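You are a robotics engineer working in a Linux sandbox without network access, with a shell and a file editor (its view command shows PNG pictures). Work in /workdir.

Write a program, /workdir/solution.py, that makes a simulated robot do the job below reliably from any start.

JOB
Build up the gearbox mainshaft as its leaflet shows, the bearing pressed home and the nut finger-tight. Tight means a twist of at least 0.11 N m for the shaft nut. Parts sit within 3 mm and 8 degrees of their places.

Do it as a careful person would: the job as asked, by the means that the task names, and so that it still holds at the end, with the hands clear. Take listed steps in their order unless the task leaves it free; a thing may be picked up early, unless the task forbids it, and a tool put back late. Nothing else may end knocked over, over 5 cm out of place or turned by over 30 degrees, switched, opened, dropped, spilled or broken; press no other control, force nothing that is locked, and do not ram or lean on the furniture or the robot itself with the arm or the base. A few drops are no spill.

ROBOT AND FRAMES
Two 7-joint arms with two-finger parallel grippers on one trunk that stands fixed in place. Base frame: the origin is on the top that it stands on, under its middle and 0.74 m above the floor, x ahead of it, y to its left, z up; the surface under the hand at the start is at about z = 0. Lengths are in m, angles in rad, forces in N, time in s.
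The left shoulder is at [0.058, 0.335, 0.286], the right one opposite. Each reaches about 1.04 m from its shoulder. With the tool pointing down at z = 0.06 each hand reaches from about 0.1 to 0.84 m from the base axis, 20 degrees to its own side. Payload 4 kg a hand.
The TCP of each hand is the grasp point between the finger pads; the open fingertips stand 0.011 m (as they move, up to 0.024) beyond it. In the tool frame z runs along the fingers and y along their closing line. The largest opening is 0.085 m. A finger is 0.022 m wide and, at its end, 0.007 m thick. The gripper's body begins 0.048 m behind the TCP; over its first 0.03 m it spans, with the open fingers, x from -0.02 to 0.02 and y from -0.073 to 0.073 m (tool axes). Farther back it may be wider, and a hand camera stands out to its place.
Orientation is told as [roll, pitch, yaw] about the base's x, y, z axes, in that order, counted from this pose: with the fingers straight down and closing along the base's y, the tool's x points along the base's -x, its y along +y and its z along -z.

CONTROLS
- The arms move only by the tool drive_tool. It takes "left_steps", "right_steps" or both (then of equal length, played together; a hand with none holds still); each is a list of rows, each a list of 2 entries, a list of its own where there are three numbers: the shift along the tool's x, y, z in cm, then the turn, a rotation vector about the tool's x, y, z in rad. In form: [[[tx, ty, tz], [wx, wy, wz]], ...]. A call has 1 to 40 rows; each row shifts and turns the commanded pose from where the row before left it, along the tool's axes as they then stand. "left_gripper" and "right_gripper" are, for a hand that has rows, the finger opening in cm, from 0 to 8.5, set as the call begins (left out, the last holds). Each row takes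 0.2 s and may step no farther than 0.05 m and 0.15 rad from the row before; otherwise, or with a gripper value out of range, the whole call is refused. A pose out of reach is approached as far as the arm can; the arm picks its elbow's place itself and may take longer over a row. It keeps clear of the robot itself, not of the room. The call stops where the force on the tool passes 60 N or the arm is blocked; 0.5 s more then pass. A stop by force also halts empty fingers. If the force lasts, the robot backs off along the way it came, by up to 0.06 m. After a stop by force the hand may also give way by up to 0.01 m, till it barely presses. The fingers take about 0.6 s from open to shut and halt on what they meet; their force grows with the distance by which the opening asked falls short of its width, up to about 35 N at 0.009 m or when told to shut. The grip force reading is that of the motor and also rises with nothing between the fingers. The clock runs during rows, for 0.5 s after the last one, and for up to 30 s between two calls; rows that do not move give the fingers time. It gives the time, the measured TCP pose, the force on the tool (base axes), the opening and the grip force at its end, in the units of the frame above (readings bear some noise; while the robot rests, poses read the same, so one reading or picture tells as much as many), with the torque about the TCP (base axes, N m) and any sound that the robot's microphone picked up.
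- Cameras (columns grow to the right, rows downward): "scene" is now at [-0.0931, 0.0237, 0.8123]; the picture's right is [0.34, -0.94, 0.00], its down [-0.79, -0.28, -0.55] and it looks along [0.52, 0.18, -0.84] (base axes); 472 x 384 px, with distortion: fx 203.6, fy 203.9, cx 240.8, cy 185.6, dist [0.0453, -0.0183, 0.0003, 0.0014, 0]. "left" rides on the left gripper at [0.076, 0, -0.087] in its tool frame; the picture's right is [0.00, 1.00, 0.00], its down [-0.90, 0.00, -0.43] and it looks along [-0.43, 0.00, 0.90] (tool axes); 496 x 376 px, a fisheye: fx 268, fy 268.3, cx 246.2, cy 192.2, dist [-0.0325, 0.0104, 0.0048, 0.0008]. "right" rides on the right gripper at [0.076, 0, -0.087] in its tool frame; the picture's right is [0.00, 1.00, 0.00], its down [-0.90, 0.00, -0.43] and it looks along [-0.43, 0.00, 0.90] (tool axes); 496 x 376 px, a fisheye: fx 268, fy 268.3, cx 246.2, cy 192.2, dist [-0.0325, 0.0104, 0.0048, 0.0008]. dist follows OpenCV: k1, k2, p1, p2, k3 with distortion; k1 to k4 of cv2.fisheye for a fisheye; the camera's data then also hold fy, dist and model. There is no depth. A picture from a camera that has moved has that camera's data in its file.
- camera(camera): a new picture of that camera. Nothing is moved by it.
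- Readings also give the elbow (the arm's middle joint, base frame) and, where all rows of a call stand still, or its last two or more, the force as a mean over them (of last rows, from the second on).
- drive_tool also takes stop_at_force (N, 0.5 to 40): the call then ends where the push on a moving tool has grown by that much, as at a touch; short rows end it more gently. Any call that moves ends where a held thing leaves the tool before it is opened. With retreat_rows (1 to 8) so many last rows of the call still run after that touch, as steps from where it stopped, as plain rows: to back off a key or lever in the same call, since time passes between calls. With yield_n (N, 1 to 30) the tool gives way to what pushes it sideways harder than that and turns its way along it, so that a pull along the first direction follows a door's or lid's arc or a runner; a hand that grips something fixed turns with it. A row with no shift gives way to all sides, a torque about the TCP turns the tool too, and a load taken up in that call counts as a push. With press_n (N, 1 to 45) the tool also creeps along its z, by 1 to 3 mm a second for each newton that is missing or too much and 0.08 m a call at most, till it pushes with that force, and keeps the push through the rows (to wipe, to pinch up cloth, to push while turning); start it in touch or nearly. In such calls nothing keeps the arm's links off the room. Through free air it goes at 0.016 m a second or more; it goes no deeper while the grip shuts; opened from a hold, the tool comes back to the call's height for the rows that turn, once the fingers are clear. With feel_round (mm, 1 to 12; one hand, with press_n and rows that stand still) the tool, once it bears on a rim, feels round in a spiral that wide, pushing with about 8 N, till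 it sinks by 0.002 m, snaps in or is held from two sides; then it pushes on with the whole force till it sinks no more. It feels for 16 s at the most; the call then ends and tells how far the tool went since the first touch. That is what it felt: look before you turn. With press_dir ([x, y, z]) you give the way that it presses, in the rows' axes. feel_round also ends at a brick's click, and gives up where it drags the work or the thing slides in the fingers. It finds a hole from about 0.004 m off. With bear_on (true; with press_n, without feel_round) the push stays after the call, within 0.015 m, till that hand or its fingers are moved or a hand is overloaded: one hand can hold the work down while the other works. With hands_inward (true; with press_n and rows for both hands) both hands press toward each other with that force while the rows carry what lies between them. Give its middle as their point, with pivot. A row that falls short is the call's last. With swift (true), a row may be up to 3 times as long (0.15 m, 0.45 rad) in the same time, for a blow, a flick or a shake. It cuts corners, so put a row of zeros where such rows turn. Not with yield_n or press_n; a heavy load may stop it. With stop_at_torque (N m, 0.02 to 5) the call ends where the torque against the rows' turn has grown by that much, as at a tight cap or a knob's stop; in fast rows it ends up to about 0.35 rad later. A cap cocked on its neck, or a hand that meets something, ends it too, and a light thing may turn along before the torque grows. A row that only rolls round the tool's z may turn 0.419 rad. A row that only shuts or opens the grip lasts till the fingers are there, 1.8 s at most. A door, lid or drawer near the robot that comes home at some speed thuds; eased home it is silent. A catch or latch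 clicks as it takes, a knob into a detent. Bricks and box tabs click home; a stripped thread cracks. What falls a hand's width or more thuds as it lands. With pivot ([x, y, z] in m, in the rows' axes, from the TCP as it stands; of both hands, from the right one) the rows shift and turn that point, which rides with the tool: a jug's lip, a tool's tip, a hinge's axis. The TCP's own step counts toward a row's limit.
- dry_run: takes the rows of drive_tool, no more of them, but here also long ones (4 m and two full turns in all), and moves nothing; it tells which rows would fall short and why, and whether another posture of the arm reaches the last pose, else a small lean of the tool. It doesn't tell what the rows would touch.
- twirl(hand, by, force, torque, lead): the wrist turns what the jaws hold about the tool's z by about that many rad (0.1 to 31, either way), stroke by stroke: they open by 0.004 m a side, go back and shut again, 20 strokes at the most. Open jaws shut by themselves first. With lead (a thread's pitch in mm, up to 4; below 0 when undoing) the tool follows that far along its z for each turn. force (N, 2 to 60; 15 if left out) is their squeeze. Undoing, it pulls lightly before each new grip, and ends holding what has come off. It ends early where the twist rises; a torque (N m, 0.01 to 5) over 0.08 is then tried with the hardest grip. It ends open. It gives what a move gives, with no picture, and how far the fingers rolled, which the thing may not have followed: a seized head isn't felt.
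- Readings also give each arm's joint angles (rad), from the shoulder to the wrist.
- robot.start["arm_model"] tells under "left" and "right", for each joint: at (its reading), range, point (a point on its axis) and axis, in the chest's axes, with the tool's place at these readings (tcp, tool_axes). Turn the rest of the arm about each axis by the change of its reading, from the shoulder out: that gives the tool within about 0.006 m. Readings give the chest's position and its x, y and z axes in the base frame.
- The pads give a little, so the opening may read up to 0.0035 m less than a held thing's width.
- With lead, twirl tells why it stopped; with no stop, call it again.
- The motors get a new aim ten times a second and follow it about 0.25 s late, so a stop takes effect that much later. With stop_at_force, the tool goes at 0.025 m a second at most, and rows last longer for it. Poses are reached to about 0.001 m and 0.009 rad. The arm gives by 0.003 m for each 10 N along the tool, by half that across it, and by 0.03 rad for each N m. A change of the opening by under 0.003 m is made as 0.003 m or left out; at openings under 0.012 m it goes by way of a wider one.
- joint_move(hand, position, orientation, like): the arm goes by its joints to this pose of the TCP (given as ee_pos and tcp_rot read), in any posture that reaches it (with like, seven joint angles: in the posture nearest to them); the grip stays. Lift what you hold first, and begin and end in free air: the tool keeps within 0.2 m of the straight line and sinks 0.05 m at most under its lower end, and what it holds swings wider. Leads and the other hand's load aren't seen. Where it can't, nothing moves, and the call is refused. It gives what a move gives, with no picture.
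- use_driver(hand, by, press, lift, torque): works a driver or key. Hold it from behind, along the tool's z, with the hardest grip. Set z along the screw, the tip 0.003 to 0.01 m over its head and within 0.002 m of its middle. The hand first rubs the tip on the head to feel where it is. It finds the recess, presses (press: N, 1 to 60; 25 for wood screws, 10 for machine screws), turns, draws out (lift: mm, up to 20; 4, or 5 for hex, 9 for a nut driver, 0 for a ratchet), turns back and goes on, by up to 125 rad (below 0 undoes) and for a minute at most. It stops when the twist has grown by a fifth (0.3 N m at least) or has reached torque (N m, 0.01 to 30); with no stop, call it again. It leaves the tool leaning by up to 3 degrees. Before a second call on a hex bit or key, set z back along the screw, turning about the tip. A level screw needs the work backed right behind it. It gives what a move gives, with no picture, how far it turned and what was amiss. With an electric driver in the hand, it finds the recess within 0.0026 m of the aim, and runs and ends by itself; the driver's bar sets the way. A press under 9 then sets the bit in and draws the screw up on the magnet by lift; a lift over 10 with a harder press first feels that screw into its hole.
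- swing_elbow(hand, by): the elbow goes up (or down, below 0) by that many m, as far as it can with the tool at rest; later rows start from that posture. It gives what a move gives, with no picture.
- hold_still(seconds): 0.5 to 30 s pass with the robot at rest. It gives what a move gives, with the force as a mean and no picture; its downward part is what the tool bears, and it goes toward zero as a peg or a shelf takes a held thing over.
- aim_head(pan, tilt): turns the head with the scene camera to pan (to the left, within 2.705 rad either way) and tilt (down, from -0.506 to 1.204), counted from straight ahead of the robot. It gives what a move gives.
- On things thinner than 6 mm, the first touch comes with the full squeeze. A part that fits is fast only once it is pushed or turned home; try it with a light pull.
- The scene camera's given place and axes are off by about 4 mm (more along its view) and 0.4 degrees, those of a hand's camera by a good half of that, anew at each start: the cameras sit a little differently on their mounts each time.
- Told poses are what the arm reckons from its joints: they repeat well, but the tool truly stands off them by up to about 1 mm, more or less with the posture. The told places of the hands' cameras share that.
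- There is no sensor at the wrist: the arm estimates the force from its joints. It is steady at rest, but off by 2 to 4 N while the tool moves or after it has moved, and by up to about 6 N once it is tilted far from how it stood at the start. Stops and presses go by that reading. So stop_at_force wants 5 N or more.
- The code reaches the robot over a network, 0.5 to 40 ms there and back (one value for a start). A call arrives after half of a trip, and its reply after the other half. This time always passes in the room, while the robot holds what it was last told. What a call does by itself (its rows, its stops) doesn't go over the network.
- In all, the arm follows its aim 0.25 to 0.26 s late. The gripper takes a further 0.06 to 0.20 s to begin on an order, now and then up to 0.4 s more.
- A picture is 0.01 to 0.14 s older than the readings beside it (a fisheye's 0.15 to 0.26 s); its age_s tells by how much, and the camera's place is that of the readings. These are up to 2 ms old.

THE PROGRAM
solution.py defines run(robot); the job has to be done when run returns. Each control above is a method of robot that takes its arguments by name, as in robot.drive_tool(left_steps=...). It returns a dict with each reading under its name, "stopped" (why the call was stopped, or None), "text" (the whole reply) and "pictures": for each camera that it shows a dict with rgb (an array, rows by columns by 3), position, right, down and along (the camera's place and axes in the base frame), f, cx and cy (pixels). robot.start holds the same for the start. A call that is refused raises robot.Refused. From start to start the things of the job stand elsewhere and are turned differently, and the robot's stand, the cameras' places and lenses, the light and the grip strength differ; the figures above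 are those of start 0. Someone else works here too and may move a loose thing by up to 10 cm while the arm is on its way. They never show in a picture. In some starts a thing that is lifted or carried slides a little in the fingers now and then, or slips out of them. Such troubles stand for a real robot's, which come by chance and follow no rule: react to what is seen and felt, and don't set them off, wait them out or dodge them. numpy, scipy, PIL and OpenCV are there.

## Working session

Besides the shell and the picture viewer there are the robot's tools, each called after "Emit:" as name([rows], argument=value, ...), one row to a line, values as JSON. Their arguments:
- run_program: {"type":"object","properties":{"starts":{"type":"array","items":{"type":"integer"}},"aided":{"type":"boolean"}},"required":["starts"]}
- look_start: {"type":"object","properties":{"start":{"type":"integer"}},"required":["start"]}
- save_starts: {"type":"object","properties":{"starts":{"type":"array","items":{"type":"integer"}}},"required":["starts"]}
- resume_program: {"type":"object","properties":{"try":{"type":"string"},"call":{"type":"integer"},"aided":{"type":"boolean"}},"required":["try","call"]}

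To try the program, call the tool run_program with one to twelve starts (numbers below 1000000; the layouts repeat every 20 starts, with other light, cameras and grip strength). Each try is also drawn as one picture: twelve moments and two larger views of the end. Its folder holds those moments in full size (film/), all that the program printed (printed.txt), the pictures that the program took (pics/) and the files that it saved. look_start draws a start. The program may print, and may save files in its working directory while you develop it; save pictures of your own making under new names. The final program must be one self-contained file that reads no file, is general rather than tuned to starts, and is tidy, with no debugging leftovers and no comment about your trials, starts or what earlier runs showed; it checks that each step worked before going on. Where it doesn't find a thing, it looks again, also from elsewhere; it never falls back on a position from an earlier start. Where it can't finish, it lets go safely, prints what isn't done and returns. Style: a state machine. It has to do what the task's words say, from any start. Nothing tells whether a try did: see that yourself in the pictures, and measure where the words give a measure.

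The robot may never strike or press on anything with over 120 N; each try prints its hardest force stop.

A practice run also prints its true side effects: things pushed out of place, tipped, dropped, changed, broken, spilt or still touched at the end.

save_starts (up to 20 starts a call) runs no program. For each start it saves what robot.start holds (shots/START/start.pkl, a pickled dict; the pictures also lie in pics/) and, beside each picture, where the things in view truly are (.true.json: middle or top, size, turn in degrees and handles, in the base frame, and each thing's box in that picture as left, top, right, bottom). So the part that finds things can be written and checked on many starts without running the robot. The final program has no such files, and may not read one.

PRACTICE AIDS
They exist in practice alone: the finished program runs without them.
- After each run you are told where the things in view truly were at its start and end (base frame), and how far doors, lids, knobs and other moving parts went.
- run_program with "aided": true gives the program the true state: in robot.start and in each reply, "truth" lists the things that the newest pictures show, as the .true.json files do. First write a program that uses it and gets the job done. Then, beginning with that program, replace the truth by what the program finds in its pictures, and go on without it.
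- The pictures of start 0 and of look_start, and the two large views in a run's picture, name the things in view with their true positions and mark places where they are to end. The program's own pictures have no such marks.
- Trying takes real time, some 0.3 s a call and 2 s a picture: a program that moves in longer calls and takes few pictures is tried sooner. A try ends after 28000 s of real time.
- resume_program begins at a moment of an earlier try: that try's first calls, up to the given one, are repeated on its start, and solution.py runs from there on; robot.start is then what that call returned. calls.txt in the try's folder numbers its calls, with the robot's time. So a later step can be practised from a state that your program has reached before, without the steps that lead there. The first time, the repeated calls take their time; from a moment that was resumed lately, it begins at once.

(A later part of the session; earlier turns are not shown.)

```bash
cd /workdir/dev; cat p3_arm.py p5_plan.py
```

```text
class Arm:
    """One arm with its gripper and camera. Every move starts from the measured pose."""

    def __init__(self, robot, side):
        self.robot, self.side, self.sign = robot, side, 1 if side == "left" else -1
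        model = robot.start["arm_model"][side]
        self.shoulder = np.array(model["point"][1]) + robot.start["chest position"]
        self.roll_sense = np.sign(model["axis"][6][2])
        self.eye, self.open_pictures = HAND_CAMERA, []
        self.read(robot.start)

    def read(self, reply):
        self.reply = reply
        self.position = np.array(reply[self.side + "_ee_pos"])
        turn = Rotation.from_euler("xyz", reply[self.side + "_tcp_rot"]).as_matrix()
        self.axes = turn @ np.diag([-1.0, 1.0, -1.0])
        self.opening = reply[self.side + "_finger_gap"]
        self.roll = self.roll_sense * reply[self.side + "_joint angles"][6]

    def look(self):
        reply = self.robot.camera(camera=self.side)
        picture = reply["pictures"][self.side]
        if self.opening > WIDE_OPEN - 0.001 and len(self.open_pictures) < 5:
            self.open_pictures.append(picture)
            self.eye = find_eye(self.open_pictures)
        record(self, reply)  #DBG
        return View(picture, self.position + self.axes @ self.eye, self.axes @ HAND_CAMERA_AXES, (self.position, self.axes))

    def polar(self, position, axes):
        """Bearing, distance and height of the wrist from the shoulder."""
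        wrist = position - WRIST_TO_TCP * axes[:, 2] - self.shoulder
        return np.array([np.arctan2(wrist[1], wrist[0]), np.hypot(wrist[0], wrist[1]), wrist[2]])

    def roll_at(self, position, axes):
        return wrap(split_axes(axes)[0] - self.polar(position, axes)[0])

    def reaches(self, position, axes):
        bearing, out, height = self.polar(position, axes)
        return (0.258 < np.hypot(out, height) < 0.715 and out > 0.165 and abs(bearing) < 1.9
                and abs(self.roll_at(position, axes)) < 2.5)

    def within_reach(self, position, nearest, farthest):
        """The place drawn in or pushed out until its distance from the shoulder suits."""
        offset = (position - self.shoulder) * [1, 1, 0]
        return position - offset + unit(offset) * np.clip(np.linalg.norm(offset), nearest, farthest)

    def line(self, position, axes, step=0.04, start=None):
        """Poses along a straight line."""
        origin, origin_axes = start or (self.position, self.axes)
        turn = rotation_vector(axes @ origin_axes.T)
        count = int(max(np.linalg.norm(position - origin) / step, np.linalg.norm(turn) / 0.13)) + 1
        return [(origin + s * (position - origin), rotation(s * turn) @ origin_axes)
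                for s in np.arange(1, count + 1) / count]

    def arc(self, start, end):
        """Poses along a way round the shoulder on which the wrist does not wind up."""
        first, last = (np.r_[self.polar(p, a)[:2], p[2], self.roll_at(p, a), split_axes(a)[1]] for p, a in (start, end))
        first[3] = self.roll + wrap(first[3] - self.roll)
        for count in range(1, 80):
            poses = []
            for bearing, out, height, roll, *lean in np.linspace(first, last, count + 1):
                a = rotation(lean) @ tool_axes(bearing + roll)
                p = self.shoulder + out * np.array([np.cos(bearing), np.sin(bearing), 0.0]) + WRIST_TO_TCP * a[:, 2]
                poses.append((np.r_[p[:2], height], a))
            if all(np.linalg.norm(q - p) < 0.045 and np.trace(a.T @ b) > 1 + 2 * np.cos(0.14)
                   for (p, a), (q, b) in pairwise(poses)):
                break
        return poses[1:]

    def route(self, position, axes, height):
        """Poses that go up to a height, across, and down."""
        first, last = (np.r_[p[:2], max(p[2], height)] for p in (self.position, position))
        return (self.line(first, self.axes) + self.arc((first, self.axes), (last, axes))
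                + self.line(position, axes, start=(last, axes)))

    def steps(self, poses):
        rows = [[(100 * a.T @ (q - p)).tolist(), rotation_vector(a.T @ b).tolist()]
                for (p, a), (q, b) in pairwise([(self.position, self.axes)] + poses)]
        return {self.side + "_steps": rows}

    def can_play(self, poses):
        sparse = poses[::-(len(poses) // 40 + 1)][::-1]
        try:
            return "fall short" not in self.robot.dry_run(**self.steps(sparse))["text"]
        except self.robot.Refused:
            return False

    def drive(self, poses, opening=None, **options):
        """Plays the poses; returns whether the last one was reached."""
        if opening is not None:
            options[self.side + "_gripper"] = 100 * float(np.clip(opening, 0.0, WIDE_OPEN))
        for first in range(0, len(poses), 40):
            self.read(self.robot.drive_tool(**self.steps(poses[first:first + 40]), **options))
            heard(self)  #DBG
            if self.reply["stopped"] or "out of reach" in self.reply["text"]:
                return False
        return True

    def move(self, position, axes, step=0.04, **options):
        """Goes straight to a pose and lets the arm come to rest."""
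        return self.drive(self.line(position, axes, step) + [(position, axes)], **options)

    def feel(self, position, axes):
        """Goes slowly to a pose, but no farther than to a touch."""
        return self.drive(self.line(position, axes, 0.004), stop_at_force=6)

    def wait(self, rows=2, **options):
        self.drive([(self.position, self.axes)] * rows, **options)


Grasp = namedtuple("Grasp", "position axes hover opening top frame clearance")


def hand_points(opening):
    """Points on the fingers, the gripper's body, the camera and the wrist, in tool axes."""
    tip, inner = fingertip(opening), opening / 2
    flanks = [(0.011, inner + thickness, tip - back) for thickness, back in
              ((0.0, 0.0), (0.004, 0.0), (0.008, 0.0), (0.0, 0.01), (0.009, 0.01), (0.013, 0.02))]
    flanks += [(0.016, inner + 0.022, tip - 0.035), (0.02, 0.02, -0.048)]
    flanks += [(0.02, max(inner + 0.03, 0.06), z) for z in (-0.048, -0.063, -0.078)]
    points = [(x, side * y, z) for width, y, z in flanks for side in (-1, 1) for x in (-width, 0.0, width)]
    points += [(x, y, z) for x in (0.05, 0.076, 0.1) for y in (-0.024, 0.0, 0.024) for z in (-0.075, -0.11)]
    return np.vstack([points] + [ring(0.046, z, 10)[1:] for z in np.arange(-0.3, -0.07, 0.03)])


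class Clearance:
    """Rates poses of a hand by how near they come to what may stand on the bench."""

    def __init__(self, bench, shaft, spared=None):
        heights = np.maximum(bench.heights, np.float32(0.022) * (bench.clutter > 0.35))
        if spared:
            heights[bench.around(spared.centre, spared.kind.radius + 0.005) & (heights < TALLEST)] = 0.0
        along_edge = np.abs(bench.off_mat(bench.cells)) < 0.005
        heights[along_edge] = cv2.morphologyEx(heights, cv2.MORPH_OPEN, disc(2))[along_edge]
        heights[bench.around(shaft, 0.031)] = SHAFT_TOP + 0.004
        self.bench, self.maps = bench, np.dstack([cv2.dilate(heights, disc(cells)) for cells in (0, 2, 5)])

    def cost(self, positions, axes, opening):
        points = positions[:, None] + hand_points(opening) @ np.swapaxes(axes, 1, 2)
        heights = self.bench.under(self.maps, points)
        depths = np.clip((heights - points[..., 2:]) / 0.01, 0.0, 1.0) * (heights > 0)
        sunk = np.maximum(self.bench.floor(points) - points[..., 2], 0.0).max(1)
        return depths.sum(1) @ (1.0, 0.25, 0.05) + 10000 * sunk

    def route(self, arm, position, axes):
        """A way to a pose that passes over everything tall."""
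        poses = arm.route(position, axes, CARRY_HEIGHT)
        under = np.array([p + ring(0.06, count=8) for p, _ in poses])
        tall = (self.bench.under(self.maps[..., 2], under) >= TALLEST) & (under[..., 0] > self.bench.mat_centre[0] + 0.15)
        return arm.route(position, axes, TALLEST + 0.045) if tall.any() else poses


class Hold:
    """How a part sits in a hand: its top's place in tool axes, the tool's tilt against its axis, and its turn."""

    def __init__(self, kind, top, tilt, turn):
        self.kind, self.top, self.tilt, self.turn = kind, top, tilt, turn
        self.foot = top - kind.height * np.array([np.sin(tilt), 0.0, -np.cos(tilt)])

    @classmethod
    def after_closing(cls, part, position, axes):
        """The hold once the pads have centred a part and squared it up."""
        local = axes.T @ part.axes
        tilt = np.arctan2(local[0, 2], -local[2, 2])
        upright = tool_axes(0.0, tilt) @ local
        return cls(part.kind, axes.T @ (part.top - position) * [1, 0, 1], tilt, np.arctan2(upright[1, 0], upright[0, 0]))

    def pose(self, foot, heading):
        """The pose of the tool that has the part upright with its foot at a place."""
        axes = tool_axes(heading, self.tilt)
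        return foot - axes @ self.foot, axes


def grasp_options(part):
    """Poses from which the pads close across a part's diameter, with the tool's tilt against its axis."""
    kind, options = part.kind, []
    tilts = {0.0, *(sign * tilt for sign in (-1, 1) for tilt in (0.2, 0.4, 0.6, 0.8, 1.0, min(part.tilt, 1.0)))}
    frames = [(part.top, part.axes)]
    if part.axes[2, 2] < LYING and kind is not DOUBLE:
        frames.append((2 * part.centre - part.top, part.axes * [1, -1, -1]))
    for top, frame in frames:
        downhill = np.arctan2(-frame[2, 1], -frame[2, 0]) if part.tilt and kind is not NUT else 0.0
        for heading in downhill + np.arange(0, 2 * np.pi - 0.01, np.pi / 3 if kind is NUT else np.pi / 12):
            for tilt in tilts:
                axes = frame @ tool_axes(heading, tilt)
                for shift in {0.0, 0.007 * np.sign(tilt)}:
                    deepest = min(kind.height - 0.001, 0.013) - (0.011 - abs(shift)) * abs(np.sin(tilt))
                    for shallower in (0.0, 0.002, 0.004):
                        if axes[2, 2] < -0.4 and deepest - shallower > 0.0025:
                            touch = top - (deepest - shallower) * frame[:, 2]
                            position = touch + axes @ [shift, 0.0, -fingertip(kind.grip)]
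                            options.append((position, axes, tilt, 0.008 / (deepest - shallower), top, frame))
    return options
```

```bash
cd /workdir/dev; cat p6_job.py; cat dbg.py
```

```text
STEPS = ((COLLAR, 0.058), (BUSH, 0.064), (GOLDEN, 0.064), (COLLAR, 0.079), (DOUBLE, 0.085), (COLLAR, 0.119),
         (BUSH, 0.125), (BLACK, 0.125), (SMALL, 0.140), (COLLAR, 0.154), (BEARING, 0.162), (SLEEVE, 0.173), (NUT, 0.183))
MOST_SETBACKS = 14


class Job:
    """The state machine: each state is a method that does one thing, checks it and returns the next state."""

    def __init__(self, robot):
        self.robot = robot
        self.arms = [Arm(robot, "left"), Arm(robot, "right")]
        self.arm, self.step, self.setbacks, self.surveys = self.arms[0], 0, 0, 0
        self.mat = self.bench = self.shaft = self.part = self.hold = None

    @property
    def kind(self):
        return STEPS[self.step][0]

    def run(self):
        state = self.find_mat
        while state:
            note(self, state)  #DBG
            state = state()

    def setback(self, why, state):
        """Counts a thing that went wrong in this step and names the state that tries again."""
        print(f"{self.kind.name}: {why}")
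        self.setbacks += 1
        return state if self.setbacks <= MOST_SETBACKS else self.give_up

    def park(self, arm):
        place = arm.within_reach(np.array([0.28, self.mat[1] + 0.6 * arm.sign, 0.36]), 0.25, 0.6)
        if np.linalg.norm(place - arm.position) > 0.02:
            arm.drive(arm.route(place, tool_axes(arm.polar(place, tool_axes(0.0))[0]), 0.31))

    def use(self, arm):
        if arm is not self.arm:
            self.park(self.arm)
            self.arm = arm

    def travel(self, clearance, position, axes, **options):
        return self.arm.drive(clearance.route(self.arm, position, axes) + [(position, axes)], **options)

    def first_playable(self, clearance, plans):
        """The first of the plans (an arm, the poses it is to pass, anything else) that its arm can play."""
        plans = (plan for plan in plans if all(plan[0].reaches(*pose) for pose in plan[1]))
        for plan in islice(plans, 40):
            arm, poses = plan[:2]
            self.use(arm)
            if arm.can_play(clearance.route(arm, *poses[0]) + poses[1:]):
                return plan
        return None

    # Finding things

    def find_mat(self):
        for pan in (0.35, 0.35, -0.2, 0.9):
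            self.robot.aim_head(pan=pan, tilt=1.05)
            picture = self.robot.camera(camera="scene")["pictures"]["scene"]
            view = View(picture, picture["position"], camera_axes(picture))
            cells = np.stack(np.meshgrid(np.arange(0.05, 0.7, 0.004), np.arange(-0.7, 0.9, 0.004), MAT_TOP), -1)[:, :, 0]
            red, green, blue = np.moveaxis(sample(view.rgb, view.project(cells)), -1, 0)
            patch = cells[largest_patch(cv2.morphologyEx(np.uint8((green > 1.2 * red) & (green > 1.05 * blue)),
                                                         cv2.MORPH_OPEN, disc(1)))]
            if len(patch) > 800:
                parked, self.mat = self.mat is not None, (patch.min(0) + patch.max(0)) / 2
                for arm in self.arms:
                    self.park(arm)
                if parked:
                    break
        return self.give_up if self.mat is None else self.survey

    def survey(self):
        """Pictures of the mat and its surroundings from above, from other places each time."""
        spread = (1.0, 1.3, 0.8, 1.55)[self.surveys % 4]
        self.surveys += 1
        views, toward_left = [], self.arm.sign < 0
        for column, across in enumerate(np.linspace(-0.33, 0.33, 4)[::1 if toward_left else -1]):
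            for ahead, tilt in ((-0.1, 0.0), (0.13, 0.3))[::-1 if column % 2 else 1]:
                place = np.r_[self.mat[:2] + (ahead, across * spread), 0.29]
                self.use(self.arms[int(place[1] < 0)])
                place, axes = self.arm.within_reach(place, 0.19 + 0.3 * tilt, 0.63), tool_axes(0.0, tilt)
                self.arm.drive(self.arm.route(place, axes, 0.29) + [(place, axes)], opening=WIDE_OPEN)
                views.append(self.arm.look())
        self.bench, self.candidates = Bench(views), {}
        likeliest = self.bench.cells.reshape(-1, 3)[np.argmax(self.bench.roundness(0.056) * self.bench.floor(self.bench.cells))]
        shaft, turn, match = find_stand(self.bench.views_of(likeliest), likeliest[:2] + lattice(0.012, 0.003))
        say("stand", shaft, turn, match, self.bench.mat_centre, self.bench.mat_half)  #DBG
        if match < 0.3:
            return self.setback("the shaft's stand is not seen", self.survey)
        self.shaft, self.spline_turn = shaft, turn + np.pi / 2
        return self.choose

    def choose(self):
        """Takes the likeliest part of the kind that is due among those not looked at yet."""
        kind, bench = self.kind, self.bench
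        if kind not in self.candidates:
            places = [place for place in bench.places(kind, 18) if np.linalg.norm((place - self.shaft)[:2]) > 0.035]
            seen = [Sighting(kind, bench.views_of(place), bench, place, 0.008) for place in places if bench.views_of(place)]
            self.candidates[kind] = sorted((part for part in seen if part.merit > 0.5 * kind.least), key=lambda part: part.merit)
            say("candidates", [round(float(part.merit), 2) for part in self.candidates[kind][::-1][:6]])  #DBG
        if not self.candidates[kind]:
            return self.setback("not found", self.survey)
        self.part = self.candidates[kind].pop()
        return self.inspect

    def inspect(self):
        """Looks straight at the part's face from nearby, with the hand that is to take it."""
        part, grasp = self.part, self.plan_grasp()
        if not grasp:
            return self.setback("out of reach", self.choose)
        clearance, plans = Clearance(self.bench, self.shaft), []
        frame = rotation(swing(UP, part.axes[:, 2]) * min(1.0, 0.4 / (part.tilt + 1e-9)) * (part.axes[2, 2] > LYING))
        for heading, tilt, distance in product(np.arange(24) * np.pi / 12, (0.0, 0.25, 0.5), (0.14, 0.17, 0.21, 0.27)):
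            for lean in ((0.0, 0.0, 0.0), *ring(0.3, count=4)[1:]):
                axes = frame @ rotation(lean) @ tool_axes(heading, tilt)
                position = part.top + distance * (frame @ rotation(lean))[:, 2] - axes @ HAND_CAMERA
                effort = (12 * distance + 4 * tilt + 8 * np.linalg.norm(lean)
                          + 0.2 * np.linalg.norm(axes - grasp.axes) + 9 * (axes[2, 2] > -0.6))
                plans.append((position, axes, effort))
        positions, axes, efforts = map(np.array, zip(*plans))
        order = np.argsort(efforts + clearance.cost(positions, axes, WIDE_OPEN))
        plan = self.first_playable(clearance, ((self.arm, [(positions[i], axes[i])]) for i in order))
        if not plan or not self.travel(clearance, *plan[1][0], opening=WIDE_OPEN):
            return self.setback("no way to look at it", self.choose)
        view = self.arm.look()
        self.bench.carve(view)
        self.part = seen = Sighting(self.kind, [view], self.bench, part.centre, 0.012)
        say("look", *against_truth(seen))  #DBG
        if seen.merit < self.kind.least or self.outmatched(seen):
            gone = sample(view.ground, view.project(part.centre + ring(0.8 * self.kind.radius)))[:, 0].mean() > 0.7
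            return self.setback("not where it was seen", self.survey if gone else self.choose)
        self.looked_with = self.arm
        return self.approach

    def outmatched(self, part):
        """Whether another kind of part of about that size fits the pictures better."""
        rivals = (Sighting(kind, part.views, self.bench, part.centre, 0.004) for kind in KINDS
                  if kind is not part.kind and abs(kind.radius - part.kind.radius) < 0.0045)
        return any(rival.merit > max(rival.kind.least, part.merit) + 0.03 for rival in rivals)

    # Taking a part

    def threads(self, arm):
        return any(arm.reaches(self.shaft + offset, tool_axes(heading)) for heading in (0, np.pi)
                   for offset in [unit(self.shaft * [1, 1, 0] - arm.shoulder * [1, 1, 0]) * 0.01 + UP * 0.06]) \
            and np.linalg.norm((self.shaft - arm.shoulder)[:2]) < 0.6

    def plan_grasp(self):
        part, kind = self.part, self.kind
        clearance, options = Clearance(self.bench, self.shaft, part), grasp_options(part)
        positions, axes, tilts, shallowness = (np.array([option[i] for option in options]) for i in range(4))
        opening, hovers = 2 * kind.radius + 0.013, positions - 0.06 * axes[:, :, 2]
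        costs = sum(clearance.cost(places, axes, width) * share for places, width, share in
                    ((positions, opening, 1.0), (positions, kind.grip, 0.1), ((positions + hovers) / 2, opening, 0.5),
                     (hovers, opening, 0.5)))
        costs += 2 * shallowness + 2 * (tilts != 0) + np.abs(tilts) + 8 * (1 + axes[:, 2, 2])
        ranked = []
        for arm in self.arms:
            effort = 0.4 * (arm is not self.arm) + 2 * (not self.threads(arm))
            turning = 0.15 * np.linalg.norm(axes - arm.axes, axis=(1, 2))
            ranked += [(cost, i, arm) for i, cost in enumerate(costs + effort + turning)]
        plan = self.first_playable(clearance, (
            (arm, [(hovers[i], axes[i]), (positions[i], axes[i])], i) for _, i, arm in sorted(ranked, key=lambda r: r[0])))
        if not plan:
            return None
        i = plan[2]
        say("grasp", self.arm.side, positions[i], "heading", round(split_axes(axes[i])[0], 2), "tilt", round(tilts[i], 2), "lean", round(np.arccos(-axes[i][2, 2]), 2), "cost", round(costs[i], 1))  #DBG
        return Grasp(positions[i], axes[i], hovers[i], opening, options[i][4], options[i][5], clearance)

    def approach(self):
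        """Hovers over the part, and measures it again from there."""
        views = self.part.views
        for _ in range(3):
            self.grasp = grasp = self.plan_grasp()
            if not grasp:
                return self.setback("out of reach", self.choose)
            if self.arm is not self.looked_with:
                return self.setback("wants the other hand", self.inspect)
            arm = self.arm
            away, turn = np.linalg.norm(grasp.hover - arm.position), np.linalg.norm(grasp.axes - arm.axes)
            if len(views) > 1 and away < 0.012 and turn < 0.4:
                return self.take
            line = arm.line(grasp.hover, grasp.axes) + [(grasp.hover, grasp.axes)]
            crowding = grasp.clearance.cost(*map(np.array, zip(*line)), WIDE_OPEN).max()
            if crowding < 1 and away < 0.15 and turn < 1.5 and arm.can_play(line):
                arrived = arm.drive(line, opening=grasp.opening)
            else:
                arrived = self.travel(grasp.clearance, grasp.hover, grasp.axes, opening=grasp.opening)
            if not arrived:
                return self.setback("the way to it is barred", self.inspect)
            views = [views[0], arm.look()]
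            self.part = Sighting(self.kind, views, self.bench, self.part.centre, 0.005)
            say("hover", *against_truth(self.part))  #DBG
            if self.part.merit < self.kind.least or self.part.vanished(views[1]):
                return self.setback("has moved", self.inspect)
        return self.setback("its pose stays unsure", self.inspect)

    def take(self):
        arm, grasp, kind = self.arm, self.grasp, self.kind
        arm.move(grasp.position - 0.022 * grasp.axes[:, 2] - kind.height * 0.0 * UP, grasp.axes, 0.015)
        arm.feel(grasp.position - 0.01 * grasp.axes[:, 2], grasp.axes) and arm.feel(grasp.position, grasp.axes)
        if (grasp.position - arm.position) @ grasp.axes[:, 2] > 0.003:
            for side in (-1, 1):
                tip = arm.position + arm.axes @ [0.0, side * (grasp.opening / 2 + 0.004), fingertip(grasp.opening)]
                self.bench.clutter[self.bench.around(tip, 0.008)] = 1.0
            arm.move(grasp.hover, grasp.axes, 0.015)
            return self.setback("a finger met something", self.inspect)
        arm.wait(opening=0.0)
        self.part.top, self.part.axes = grasp.top, grasp.frame
        self.hold = Hold.after_closing(self.part, arm.position, arm.axes)
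        self.width = arm.opening
        say("closed", arm.opening, "off", 1000 * (arm.position - grasp.position), "hold", 1000 * self.hold.top, round(self.hold.tilt, 3))  #DBG
        if not kind.grip - 0.006 < arm.opening < kind.grip + 0.004:
            self.hold = None
            arm.wait(opening=grasp.opening)
            arm.move(grasp.hover, grasp.axes, 0.015)
            return self.setback("the grip is not as wide as the part", self.inspect)
        arm.move(arm.position + 0.008 * grasp.frame[:, 2] * (self.part.tilt < 1), arm.axes, 0.004)
        arm.move(grasp.hover + 0.008 * UP, grasp.axes, 0.015)
        self.bench.clear(self.part.centre, kind.radius + 0.004)
        if self.lost():
            return self.recover
        squarely = not self.part.tilt and abs(self.hold.tilt) < 0.1
        return self.aim if squarely and self.threads(arm) else self.set_down

    def lost(self):
        return self.arm.opening < self.width - 0.003

    def recover(self):
        self.hold = None
        self.arm.wait(opening=WIDE_OPEN)
        return self.setback("slipped out of the fingers", self.survey)

    def set_down(self):
        """Stands the held part on a free spot of the mat, where it can be taken squarely."""
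        arm, hold, bench = self.arm, self.hold, self.bench
        clearance = Clearance(bench, self.shaft)
        free = np.uint8((clearance.maps[..., 0] == 0) & (bench.off_mat(bench.cells) < 0))
        room = (cv2.distanceTransform(free, cv2.DIST_L2, 5) * bench.STEP)[::8, ::8].ravel()
        spots = bench.cells[::8, ::8].reshape(-1, 3)
        takers = [taker for taker in self.arms if self.threads(taker)]
        easy = np.any([np.abs(np.linalg.norm((spots - taker.shoulder)[:, :2], axis=1) - 0.45) < 0.17 for taker in takers], 0)
        worth = np.where(easy & (room > self.kind.radius + 0.006), np.minimum(room, 0.06), 0.0)
        options = [(spots[i], *hold.pose(spots[i], heading), worth[i]) for i in np.argsort(-worth)[:80] if worth[i]
                   for heading in np.arange(12) * np.pi / 6]
        spots, positions, axes, worth = map(np.array, zip(*options))
        opening = 2 * self.kind.radius + 0.013
        costs = clearance.cost(positions + 0.002 * UP, axes, opening) - 100 * worth
        costs += 0.1 * np.linalg.norm(axes - arm.axes, axis=(1, 2)) + np.linalg.norm(positions - arm.position, axis=1)
        plan = self.first_playable(clearance, (
            (arm, [(positions[i] + 0.04 * UP, axes[i]), (positions[i], axes[i])], spots[i]) for i in np.argsort(costs)))
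        if not plan:
            return self.give_up
        _, (above, (position, axes)), spot = plan
        say("set down", spot)  #DBG
        self.travel(clearance, *above)
        if not self.lost():
            arm.move(position + 0.012 * UP, axes, 0.015)
            arm.feel(position - 0.004 * UP, axes)
        if self.lost():
            return self.recover
        arm.wait(opening=opening)
        arm.move(arm.position - 0.06 * axes[:, 2], axes, 0.015)
        self.hold, self.part = None, self.part.stood_at(spot)
        self.setbacks += 1
        return self.inspect if self.setbacks <= MOST_SETBACKS else self.give_up

    # Putting it on the shaft

    def aim(self):
        """Measures the shaft's tip and the part in the hand from beside the shaft."""
        arm, hold, clearance = self.arm, self.hold, Clearance(self.bench, self.shaft)
        first = self.spline_turn - hold.turn if self.kind in SPLINED else 0.0
        plans = []
        for heading in first + np.arange(6) * np.pi / 3:
            axes = tool_axes(heading)
            poses = [(self.shaft + UP * 0.053 - axes[:, 0] * back, axes) for back in (0.076, 0.03)]
            poses += [(np.r_[self.shaft[:2], z], axes) for z in (0.24, LOWEST_OVER_SHAFT)]
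            plans.append((arm, poses, heading))
        plan = self.first_playable(clearance, sorted(plans, key=lambda plan: abs(abs(arm.roll_at(*plan[1][2])) - 1.0)))
        if not plan:
            return self.setback("this hand can't reach the shaft", self.set_down)
        _, poses, self.heading = plan
        views = []
        for pose in poses[:2]:
            arm.move(*pose) if views else self.travel(clearance, *pose)
            if self.lost():
                return self.recover
            views.append(arm.look())
        tip, match = find_tip(views, self.shaft)
        say("tip", 1000 * (tip - true_shaft()), round(match, 2))  #DBG
        in_hand(self, views)  #DBG
        if match < 0.2:
            return self.setback("the shaft's tip is not where it was", self.set_down)
        self.shaft = tip
        return self.thread

    def thread(self):
        """Lowers the part over the shaft; where it catches, it is lifted, nudged and lowered again."""
        arm, hold, kind = self.arm, self.hold, self.kind
        seat = STEPS[self.step][1] + {BEARING: 0.001, NUT: 0.009}.get(kind, 0.0)
        end = max(seat, LOWEST_OVER_SHAFT - hold.foot[2])
        nudges = [(np.zeros(3), 0.0)] + [(np.zeros(3), turn) for turn in (0.14, -0.14) if kind in SPLINED]
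        nudges += [(shift, 0.0) for shift in ring(0.0012, count=6)[1:]]
        nudges += [(np.zeros(3), turn) for turn in (0.28, -0.28, 0.42, -0.42, 0.52) if kind in SPLINED]
        height = SHAFT_TOP + 0.002
        for shift, turn in nudges:
            def pose(z):
                return hold.pose(self.shaft + shift + UP * (z - SHAFT_TOP), self.heading + turn)

            arm.move(*pose(height + 0.006), 0.02)
            arm.move(*pose(height + 0.002), 0.002)
            stages = [z for z in (0.186, 0.166) if end + 0.004 < z < height] + [end - 0.002 * (end == seat)]
            for z in stages:
                if self.lost() or not arm.feel(*pose(z)):
                    break
            if self.lost():
                return self.check
            height = (arm.position + arm.axes @ hold.foot)[2] - self.shaft[2] + SHAFT_TOP
            say("foot at", round(1000 * height, 1), "of", round(1000 * end, 1), "off", 1000 * (arm.position - pose(height)[0]), shift, turn)  #DBG
            if height < end + 0.003:
                return self.tighten if kind is NUT else self.release
            arm.move(*pose(height + 0.004), 0.002)
        arm.move(*pose(SHAFT_TOP + 0.015), 0.01)
        return self.setback("does not go on", self.set_down)

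    def release(self):
        self.arm.wait(opening=2 * self.kind.radius + 0.013)
        self.hold = None
        return self.press if self.kind is BEARING else self.check

    def press(self):
        """Pushes the bearing home with a fingertip on either side of the shaft."""
        arm, axes = self.arm, tool_axes(self.heading)
        top = self.shaft + UP * (STEPS[self.step][1] + BEARING.height - SHAFT_TOP + fingertip(0.019))
        arm.move(top + 0.012 * UP, axes, 0.01)
        arm.wait(opening=0.019)
        arm.move(top + 0.007 * UP, axes, 0.002)
        arm.feel(top - 0.004 * UP, axes)
        for force in (35, 45):
            arm.wait(10, press_n=force)
            say("pressed", force, 1000 * (arm.position - top))  #DBG
            if "snap" in arm.reply["text"]:
                break
        arm.move(top + 0.01 * UP, axes, 0.005)
        return self.check

    def tighten(self):
        """Runs the nut down until the twist rises."""
        arm, start = self.arm, self.arm.position[2]
        for _ in range(5):
            arm.read(self.robot.twirl(hand=arm.side, by=20, lead=NUT_PITCH, torque=NUT_TWIST))
            say("twirl", round(1000 * (start - arm.position[2]), 1), arm.reply["stopped"], [line for line in arm.reply["text"].split("\n") if "rolled" in line or "heard" in line])  #DBG
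            if arm.reply["stopped"]:
                break
        self.hold = None
        arm.wait(opening=0.04)
        return self.check

    def check(self):
        """Sees whether the part sits at its height on the shaft."""
        arm, axes = self.arm, tool_axes(self.heading)
        self.hold = None
        arm.move(self.shaft + 0.05 * UP, axes, 0.015)
        arm.move(self.shaft + 0.04 * UP + 0.03 * axes[:, 0], axes, opening=WIDE_OPEN)
        view = arm.look()
        seated(self, view)  #DBG
        self.step, self.setbacks = self.step + 1, 0
        return self.choose if self.step < len(STEPS) else self.finish

    def finish(self):
        self.park(self.arm)
        print("The mainshaft is built up.")

    def give_up(self):
        print("Not done: " + ", ".join(kind.name for kind, _ in STEPS[self.step:]))


def run(robot):
    try:  #DBG
        Job(robot).run()  #DBG
    finally:  #DBG
        dump()  #DBG
#FIN    Job(robot).run()
import pickle, time
np.set_printoptions(precision=3,suppress=True,linewidth=200)
LOG=[]; TRUTH=[None]; NOW={'state':'','step':0}; OUT=open('debug.txt','w'); T0=time.time()
def say(*a): print('    ',*[np.round(x,3) if isinstance(x,(float,np.floating)) else (np.round(x,1) if isinstance(x,np.ndarray) and np.abs(x).max()>0.9 else x) for x in a],file=OUT,flush=True)
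def note(job,state):
    NOW.update(state=state.__name__,step=job.step); print(f"[{job.step} {STEPS[min(job.step,12)][0].name}] {state.__name__} t={max(a.reply['t'] for a in job.arms):.0f} real={time.time()-T0:.0f} pic={len(LOG)}",file=OUT,flush=True)
def record(arm,reply):
    TRUTH[0]=reply.get('truth'); LOG.append(dict(NOW,cam=arm.side,pic=reply['pictures'][arm.side],truth=TRUTH[0],tcp=(arm.position,arm.axes,arm.opening),eye=arm.eye))
def heard(arm):
    r=arm.reply; extra=[l[:200] for l in r['text'].split('\n') if 'heard' in l or 'reach' in l]
    if extra or (r['stopped'] and "row's line" not in r['text']): say('!',arm.position,(r['stopped'] or '')[:160],extra)
def nearest(name,p):
    T=[t for t in TRUTH[0] or [] if t['name']==name]
    return min(T,key=lambda t:np.linalg.norm(np.array(t['centre'])-p)) if T else None
def against_truth(S):
    LOG[-1]['sight']=(S.kind.name,S.values,S.merit); t=nearest(S.kind.name,S.centre)
    return ['merit',round(S.merit,2),S.centre,'tilt',round(np.degrees(S.tilt))]+(['err',(1000*(S.centre-t['centre'])).round(1),'true tilt',t['tilt']] if t else [])
def true_shaft():
    t=nearest('gearbox mainshaft',np.zeros(3)); return np.r_[t['centre'][:2],0.196] if t else np.zeros(3)
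def in_hand(job,views):
    h=job.hold; a=job.arm; LOG[-1]['hold']=(h.kind.name,h.top,h.tilt,h.turn); t=nearest(h.kind.name,a.position)
    if t: say('true in hand - believed',(1000*(a.axes.T@(np.array(t['centre'])-a.position)-(h.top+h.foot)/2)).round(1),'tilt',t['tilt'],'turn err',round(np.degrees(wrap(np.radians(t['yaw'])-split_axes(a.axes)[0]-h.turn,np.pi/3))))
def seated(job,view):
    LOG[-1]['shaft']=job.shaft; k,z=STEPS[job.step]; t=nearest(k.name,np.r_[job.shaft[:2],z])
    if t: say('TRUE foot',t['foot_top_z'][0],'of',z,'OK' if abs(t['foot_top_z'][0]-z)<0.0025 else 'WRONG',t['centre'],t['tilt'])
def dump(): pickle.dump(LOG,open('log.pkl','wb'))
```

```bash
cd /workdir; ls . runs/017_start2 runs/017_start2/film start0/pics; cat dev/ds.py dev/dsx.py dev/zv.py; cat runs/017_start2/debug.txt | cut -c1-200 | head -150
```

```text
.:
__pycache__
dev
lsall.py
pics
runs
shots
solution.py
start0

runs/017_start2:
calls.txt
debug.txt
film
film.png
log.pkl
pics
printed.txt
solution.py

runs/017_start2/film:
00_0s.png
01_26s.png
02_69s.png
03_105s.png
04_153s.png
05_217s.png
06_311s.png
07_434s.png
08_601s.png
09_706s.png
10_860s.png
11_1004s.png

start0/pics:
000_left.json
000_left.png
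000_right.json
000_right.png
000_scene.json
000_scene.png
import pickle,glob,numpy as np,cv2,os
from PIL import Image,ImageDraw
np.set_printoptions(precision=4,suppress=True,linewidth=200)
def src(*names):
    return '\n'.join(open(f'/workdir/dev/{n}.py').read() for n in names)
def log(s):
    return pickle.load(open(sorted(glob.glob(f'/workdir/runs/*_start{s}/log.pkl'))[-1],'rb'))
NAMES=['thrust collar','bronze bush','large golden gear','double sliding gear','black gear','small splined gear','ball bearing','seal sleeve','shaft nut']
def fresh(e):
    t=e['tag'][1]; c=[u for u in e['truth'] if u['name']==t['name'] and np.linalg.norm(np.array(u['centre'])-t['centre'])<0.003]
    return c[0] if c else None
def grid(ims,cols,out='pics/m.png',labels=None):
    h=max(i.shape[0] for i in ims);w=max(i.shape[1] for i in ims)
    W=Image.new('RGB',(w*cols,h*((len(ims)+cols-1)//cols)))
    for n,i in enumerate(ims):
        im=Image.fromarray(np.clip(i,0,255).astype(np.uint8)).convert('RGB')
        if labels: ImageDraw.Draw(im).text((2,2),labels[n],fill=(255,255,0))
        W.paste(im,((n%cols)*w,(n//cols)*h))
    W.save('/workdir/'+out)
def rect(v,c,half,n,yaw=0,img=None):
    a=np.linspace(-half,half,n); ex=np.array([np.cos(yaw),np.sin(yaw),0]); ey=np.array([np.sin(yaw),-np.cos(yaw),0])
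    uv=v.project(np.array(c)+a[None,:,None]*ex+a[:,None,None]*ey).astype(np.float32)
    return cv2.remap(v.rgb if img is None else img,uv[...,0],uv[...,1],cv2.INTER_CUBIC)
from ds import *
from functools import cached_property
exec(src('p0_head','p1_view'))
MA=np.array([[0,1,0],[-0.9026,0,-0.4305],[-0.4305,0,0.9026]]).T
CAL=pickle.load(open('/workdir/dev/cal.pkl','rb'))
def view(e,s):
    P,T,_=e['tcp']; return View(e['pic'],P+T@(HAND_CAMERA+CAL[s,e['cam']]),T@MA,(P,T))
from dsx import *
exec(src('p2_kinds','p4_find'))
KN={k.name:k for k in KINDS}
def draw(v,k,values,half=0.04,n=260,c=None):
    top=values[:3]; uv=v.project(top if c is None else c); r=half/np.linalg.norm(top-v.origin)*268; z=n/2/r
    M=np.array([[z,0,n/2-z*uv[0]],[0,z,n/2-z*uv[1]]]); im=cv2.warpAffine(v.rgb,M,(n,n),flags=cv2.INTER_CUBIC)
    im=np.clip(im*min(2,150/im.mean()),0,255).astype(np.uint8)
    if k:
        for p in v.project(top+k.outline.lines[0]@pose_axes(values[3:]).T)[::2]:
            q=(M@np.r_[p,1]).round().astype(int); cv2.circle(im,(int(q[0]),int(q[1])),0,(255,0,255),-1)
    return im
[0 thrust collar] find_mat t=0 real=0 pic=0
[0 thrust collar] survey t=15 real=7 pic=0
     stand [0.366 0.003 0.196] 0.0 0.55 [0.355 0.002 0.   ] [0.14  0.269]
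[0 thrust collar] choose t=42 real=30 pic=8
     candidates [0.74, 0.74, 0.65, 0.62, 0.39, 0.34]
[0 thrust collar] inspect t=42 real=35 pic=8
     grasp right [0.385 0.229 0.036] heading 0.0 tilt 0.0 lean 0.0 cost 3.2
     look merit 0.67 [0.384 0.23  0.017] tilt 13 err [-0.8  0.9  2.4] true tilt 0
[0 thrust collar] approach t=58 real=42 pic=9
     grasp right [0.389 0.229 0.038] heading -0.11 tilt 0.0 lean 0.23 cost 3.4
     hover merit 0.65 [0.385 0.23  0.015] tilt 0 err [-0.3  1.  -0.1] true tilt 0
     grasp right [0.385 0.23  0.036] heading 0.0 tilt 0.0 lean 0.0 cost 3.2
     hover merit 0.67 [0.384 0.23  0.016] tilt 0 err [-0.8  1.1  1.3] true tilt 0
     grasp right [0.384 0.23  0.038] heading 0.0 tilt 0.0 lean 0.0 cost 3.2
[0 thrust collar] take t=63 real=47 pic=11
     closed 0.032 off [ 0.293 -0.291 -0.463] hold [-0.3 -0.  18. ] 0.002
[0 thrust collar] aim t=71 real=51 pic=11
     tip [-0.498  0.702 -0.487] 0.55
     true in hand - believed [0.6 0.2 0.7] tilt 0 turn err 22
[0 thrust collar] thread t=75 real=55 pic=13
     foot at 128.8 of 129.0 off [-0.595 -0.002 -0.   ] [0. 0. 0.] 0.0
[0 thrust collar] release t=83 real=60 pic=13
[0 thrust collar] check t=84 real=61 pic=13
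     TRUE foot 0.058 of 0.058 OK [0.364, 0.0, 0.061] 0
[1 bronze bush] choose t=87 real=63 pic=14
     candidates [0.58, 0.48, 0.24, 0.14]
[1 bronze bush] inspect t=87 real=69 pic=14
     grasp right [ 0.47  -0.068  0.038] heading -1.05 tilt 0.0 lean 0.0 cost 1.2
     look merit 0.58 [ 0.47  -0.069  0.019] tilt 0 err [-0.3  0.7 -1. ] true tilt 0
[1 bronze bush] approach t=98 real=75 pic=15
     grasp right [ 0.47  -0.069  0.037] heading 1.83 tilt 0.0 lean 0.0 cost 1.2
     hover merit 0.64 [ 0.469 -0.069  0.019] tilt 0 err [-0.5  0.6 -1.4] true tilt 0
     grasp right [ 0.469 -0.069  0.037] heading 1.83 tilt 0.0 lean 0.0 cost 1.2
[1 bronze bush] take t=101 real=78 pic=16
     closed 0.026 off [0.343 0.315 0.309] hold [-0.3 -0.  11.2] 0.005
[1 bronze bush] aim t=109 real=81 pic=16
     tip [-0.277  0.625  0.808] 0.49
     true in hand - believed [ 1.   0.4 -0.8] tilt 0 turn err -23
[1 bronze bush] thread t=115 real=86 pic=18
     foot at 126.9 of 126.8 off [-0.039 -0.425 -0.002] [0. 0. 0.] 0.0
[1 bronze bush] release t=123 real=91 pic=18
[1 bronze bush] check t=124 real=91 pic=18
     TRUE foot 0.064 of 0.064 OK [0.365, 0.001, 0.072] 0
[2 large golden gear] choose t=127 real=93 pic=19
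     candidates [0.39, 0.08]
[2 large golden gear] inspect t=127 real=99 pic=19
     grasp right [0.354 0.137 0.034] heading -0.06 tilt 0.0 lean 0.0 cost 1.2
     look merit 0.55 [0.353 0.137 0.018] tilt 0 err [-1.2  0.1 -0.7] true tilt 0
[2 large golden gear] approach t=137 real=105 pic=20
     grasp right [0.353 0.137 0.032] heading -0.06 tilt 0.0 lean 0.0 cost 1.2
     hover merit 0.43 [0.353 0.138 0.019] tilt 0 err [-0.8  0.9 -0. ] true tilt 0
     grasp right [0.353 0.138 0.032] heading -0.06 tilt 0.0 lean 0.0 cost 1.2
[2 large golden gear] take t=139 real=108 pic=21
     closed 0.058 off [-0.106  0.247 -0.481] hold [0.1 0.  5.8] 0.004
[2 large golden gear] aim t=148 real=111 pic=21
     tip [-0.308  0.84  -0.609] 0.43
     true in hand - believed [ 0.2  0.2 -0.3] tilt 1 turn err -20
[2 large golden gear] thread t=152 real=116 pic=23
     foot at 133.1 of 133.2 off [-0.571  0.66  -0.   ] [0. 0. 0.] 0.0
[2 large golden gear] release t=160 real=120 pic=23
[2 large golden gear] check t=161 real=120 pic=23
     TRUE foot 0.064 of 0.064 OK [0.365, 0.001, 0.071] 0
[3 thrust collar] choose t=164 real=122 pic=24
[3 thrust collar] inspect t=164 real=122 pic=24
     grasp right [ 0.361 -0.22   0.037] heading 0.0 tilt 0.0 lean 0.0 cost 3.2
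     look merit 0.72 [ 0.361 -0.222  0.014] tilt 0 err [-0.1  0.3 -0.7] true tilt 0
[3 thrust collar] approach t=167 real=126 pic=25
     grasp right [ 0.361 -0.222  0.036] heading -0.26 tilt 0.0 lean 0.0 cost 3.2
     hover merit 0.72 [ 0.361 -0.222  0.015] tilt 0 err [-0.2  0.4  0.1] true tilt 0
     grasp right [ 0.361 -0.222  0.037] heading -0.26 tilt 0.0 lean 0.0 cost 3.2
[3 thrust collar] take t=170 real=128 pic=26
     closed 0.032 off [0.176 0.076 0.779] hold [-0.2  0.  19.2] 0.002
[3 thrust collar] aim t=178 real=132 pic=26
     tip [-0.353  0.561 -0.48 ] 0.48
     true in hand - believed [-0.1 -0.2 -0.5] tilt 0 turn err -8
[3 thrust collar] thread t=182 real=136 pic=28
     foot at 127.2 of 127.8 off [-0.197 -0.161  0.   ] [0. 0. 0.] 0.0
[3 thrust collar] release t=190 real=141 pic=28
[3 thrust collar] check t=191 real=141 pic=28
     TRUE foot 0.079 of 0.079 OK [0.365, 0.0, 0.082] 0
[4 double sliding gear] choose t=194 real=144 pic=29
     candidates [0.32, 0.09]
[4 double sliding gear] inspect t=194 real=154 pic=29
     grasp right [ 0.288 -0.191  0.055] heading 0.04 tilt 0.0 lean nan cost 1.2
     look merit 0.39 [ 0.288 -0.191  0.031] tilt 0 err [0.8 1.  2.3] true tilt 0
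[4 double sliding gear] approach t=208 real=161 pic=30
     grasp right [ 0.288 -0.191  0.058] heading -0.49 tilt 0.0 lean 0.0 cost 1.2
     hover merit 0.3 [ 0.287 -0.191  0.029] tilt 0 err [ 0.5  0.6 -0.3] true tilt 0
     grasp right [ 0.287 -0.191  0.055] heading -0.48 tilt 0.0 lean 0.0 cost 1.2
[4 double sliding gear] take t=211 real=164 pic=31
     closed 0.04 off [-0.099  0.23  -0.118] hold [0.2 0.  9.3] -0.005
[4 double sliding gear] aim t=220 real=169 pic=31
     tip [-0.6  0.1 -1.9] 0.54
     true in hand - believed [-0.3 -0.2  0.1] tilt 0 turn err 0
[4 double sliding gear] thread t=226 real=174 pic=33
     foot at 109.9 of 109.7 off [ 0.057  0.038 -0.   ] [0. 0. 0.] 0.0
[4 double sliding gear] release t=235 real=181 pic=33
[4 double sliding gear] check t=236 real=182 pic=33
     TRUE foot 0.085 of 0.085 OK [0.365, 0.0, 0.102] 0
[5 thrust collar] choose t=239 real=184 pic=34
[5 thrust collar] inspect t=239 real=184 pic=34
     grasp right [ 0.46  -0.233  0.044] heading 1.31 tilt 0.0 lean 0.0 cost 3.2
     look merit 0.59 [ 0.46  -0.234  0.022] tilt 0 err [0.2 1.  0.1] true tilt 0
[5 thrust collar] approach t=244 real=188 pic=35
     grasp right [ 0.46  -0.234  0.044] heading 0.26 tilt 0.0 lean 0.0 cost 3.2
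     hover merit 0.55 [ 0.46  -0.234  0.022] tilt 0 err [ 0.2  1.  -0. ] true tilt 0
     grasp right [ 0.46  -0.234  0.043] heading 0.26 tilt 0.0 lean 0.0 cost 3.2
[5 thrust collar] take t=246 real=190 pic=36
     closed 0.031 off [ 0.108  0.034 -0.47 ] hold [-0.1  0.  17.9] -0.002
[5 thrust collar] aim t=254 real=194 pic=36
     tip [-0.7  0.9  0.1] 0.5
     true in hand - believed [0.5 0.7 0.2] tilt 0 turn err 30
[5 thrust collar] thread t=259 real=199 pic=38
     foot at 129.4 of 129.1 off [ 0.106  0.389 -0.   ] [0. 0. 0.] 0.0
[5 thrust collar] release t=267 real=204 pic=38
[5 thrust collar] check t=268 real=205 pic=38
     TRUE foot 0.119 of 0.119 OK [0.365, 0.0, 0.122] 0
[6 bronze bush] choose t=271 real=207 pic=39
[6 bronze bush] inspect t=271 real=207 pic=39
     grasp right [ 0.508 -0.202  0.027] heading 0.26 tilt 0.4 lean 0.4 cost 4.7
     look merit 0.57 [ 0.511 -0.202  0.008] tilt 0 err [0.3 1.3 0.1] true tilt 0
[6 bronze bush] approach t=280 real=214 pic=40
     grasp right [ 0.513 -0.202  0.03 ] heading 0.0 tilt 0.2 lean 0.2 cost 4.5
     hover merit 0.48 [ 0.511 -0.202  0.007] tilt 0 err [-0.4  0.8 -0.7] true tilt 0
     grasp right [ 0.508 -0.203  0.028] heading 0.26 tilt 0.4 lean 0.4 cost 4.6
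     hover merit 0.51 [ 0.511 -0.202  0.008] tilt 0 err [-0.1  1.2 -0.2] true tilt 0
     grasp right [ 0.508 -0.203  0.029] heading 0.26 tilt 0.4 lean 0.4 cost 4.6
     hover merit 0.51 [ 0.511 -0.203  0.008] tilt 0 err [0.2 0.1 0.1] true tilt 0
[6 bronze bush] inspect t=310 real=234 pic=43
     grasp right [ 0.513 -0.203  0.03 ] heading 0.0 tilt 0.2 lean 0.2 cost 4.5
     look merit 0.54 [ 0.511 -0.202  0.008] tilt 0 err [ 0.3  0.8 -0.1] true tilt 0
[6 bronze bush] approach t=321 real=242 pic=44
     grasp right [ 0.513 -0.202  0.03 ] heading 0.0 tilt 0.2 lean 0.2 cost 4.4
     hover merit 0.53 [ 0.51  -0.202  0.007] tilt 0 err [-0.5  0.5 -1.2] true tilt 0
     grasp right [ 0.508 -0.203  0.028] heading 0.26 tilt 0.4 lean 0.4 cost 4.6
     hover merit 0.53 [ 0.51  -0.203  0.008] tilt 0 err [-0.6  0.3 -0.1] true tilt 0
     grasp right [ 0.508 -0.203  0.029] heading 0.26 tilt 0.4 lean 0.4 cost 4.5
     hover merit 0.52 [ 0.511 -0.202  0.007] tilt 0 err [ 0.   0.9 -1.4] true tilt 0
[6 bronze bush] inspect t=352 real=265 pic=47
     grasp right [ 0.508 -0.203  0.027] heading 0.26 tilt 0.4 lean 0.4 cost 4.6
     look merit 0.55 [ 0.511 -0.201  0.008] tilt 0 err [-0.3  1.8 -0. ] true tilt 0
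[6 bronze bush] approach t=362 real=273 pic=48
     grasp right [ 0.508 -0.202  0.029] heading 0.26 tilt 0.4 lean 0.4 cost 4.6
     hover merit 0.5 [ 0.511 -0.203  0.008] tilt 0 err [-0.1  0.5  0.3] true tilt 0
     grasp right [ 0.508 -0.203  0.029] heading 0.26 tilt 0.4 lean 0.4 cost 4.6
     hover merit 0.5 [ 0.511 -0.203  0.009] tilt 0 err [-0.3  0.4  0.5] true tilt 0
     grasp right [ 0.513 -0.203  0.031] heading 0.0 tilt 0.2 lean 0.2 cost 4.5
     hover merit 0.51 [ 0.511 -0.202  0.007] tilt 0 err [ 0.1  0.7 -0.8] true tilt 0
[6 bronze bush] inspect t=392 real=293 pic=51
     grasp right [ 0.508 -0.203  0.028] heading 0.26 tilt 0.4 lean 0.4 cost 4.5
```

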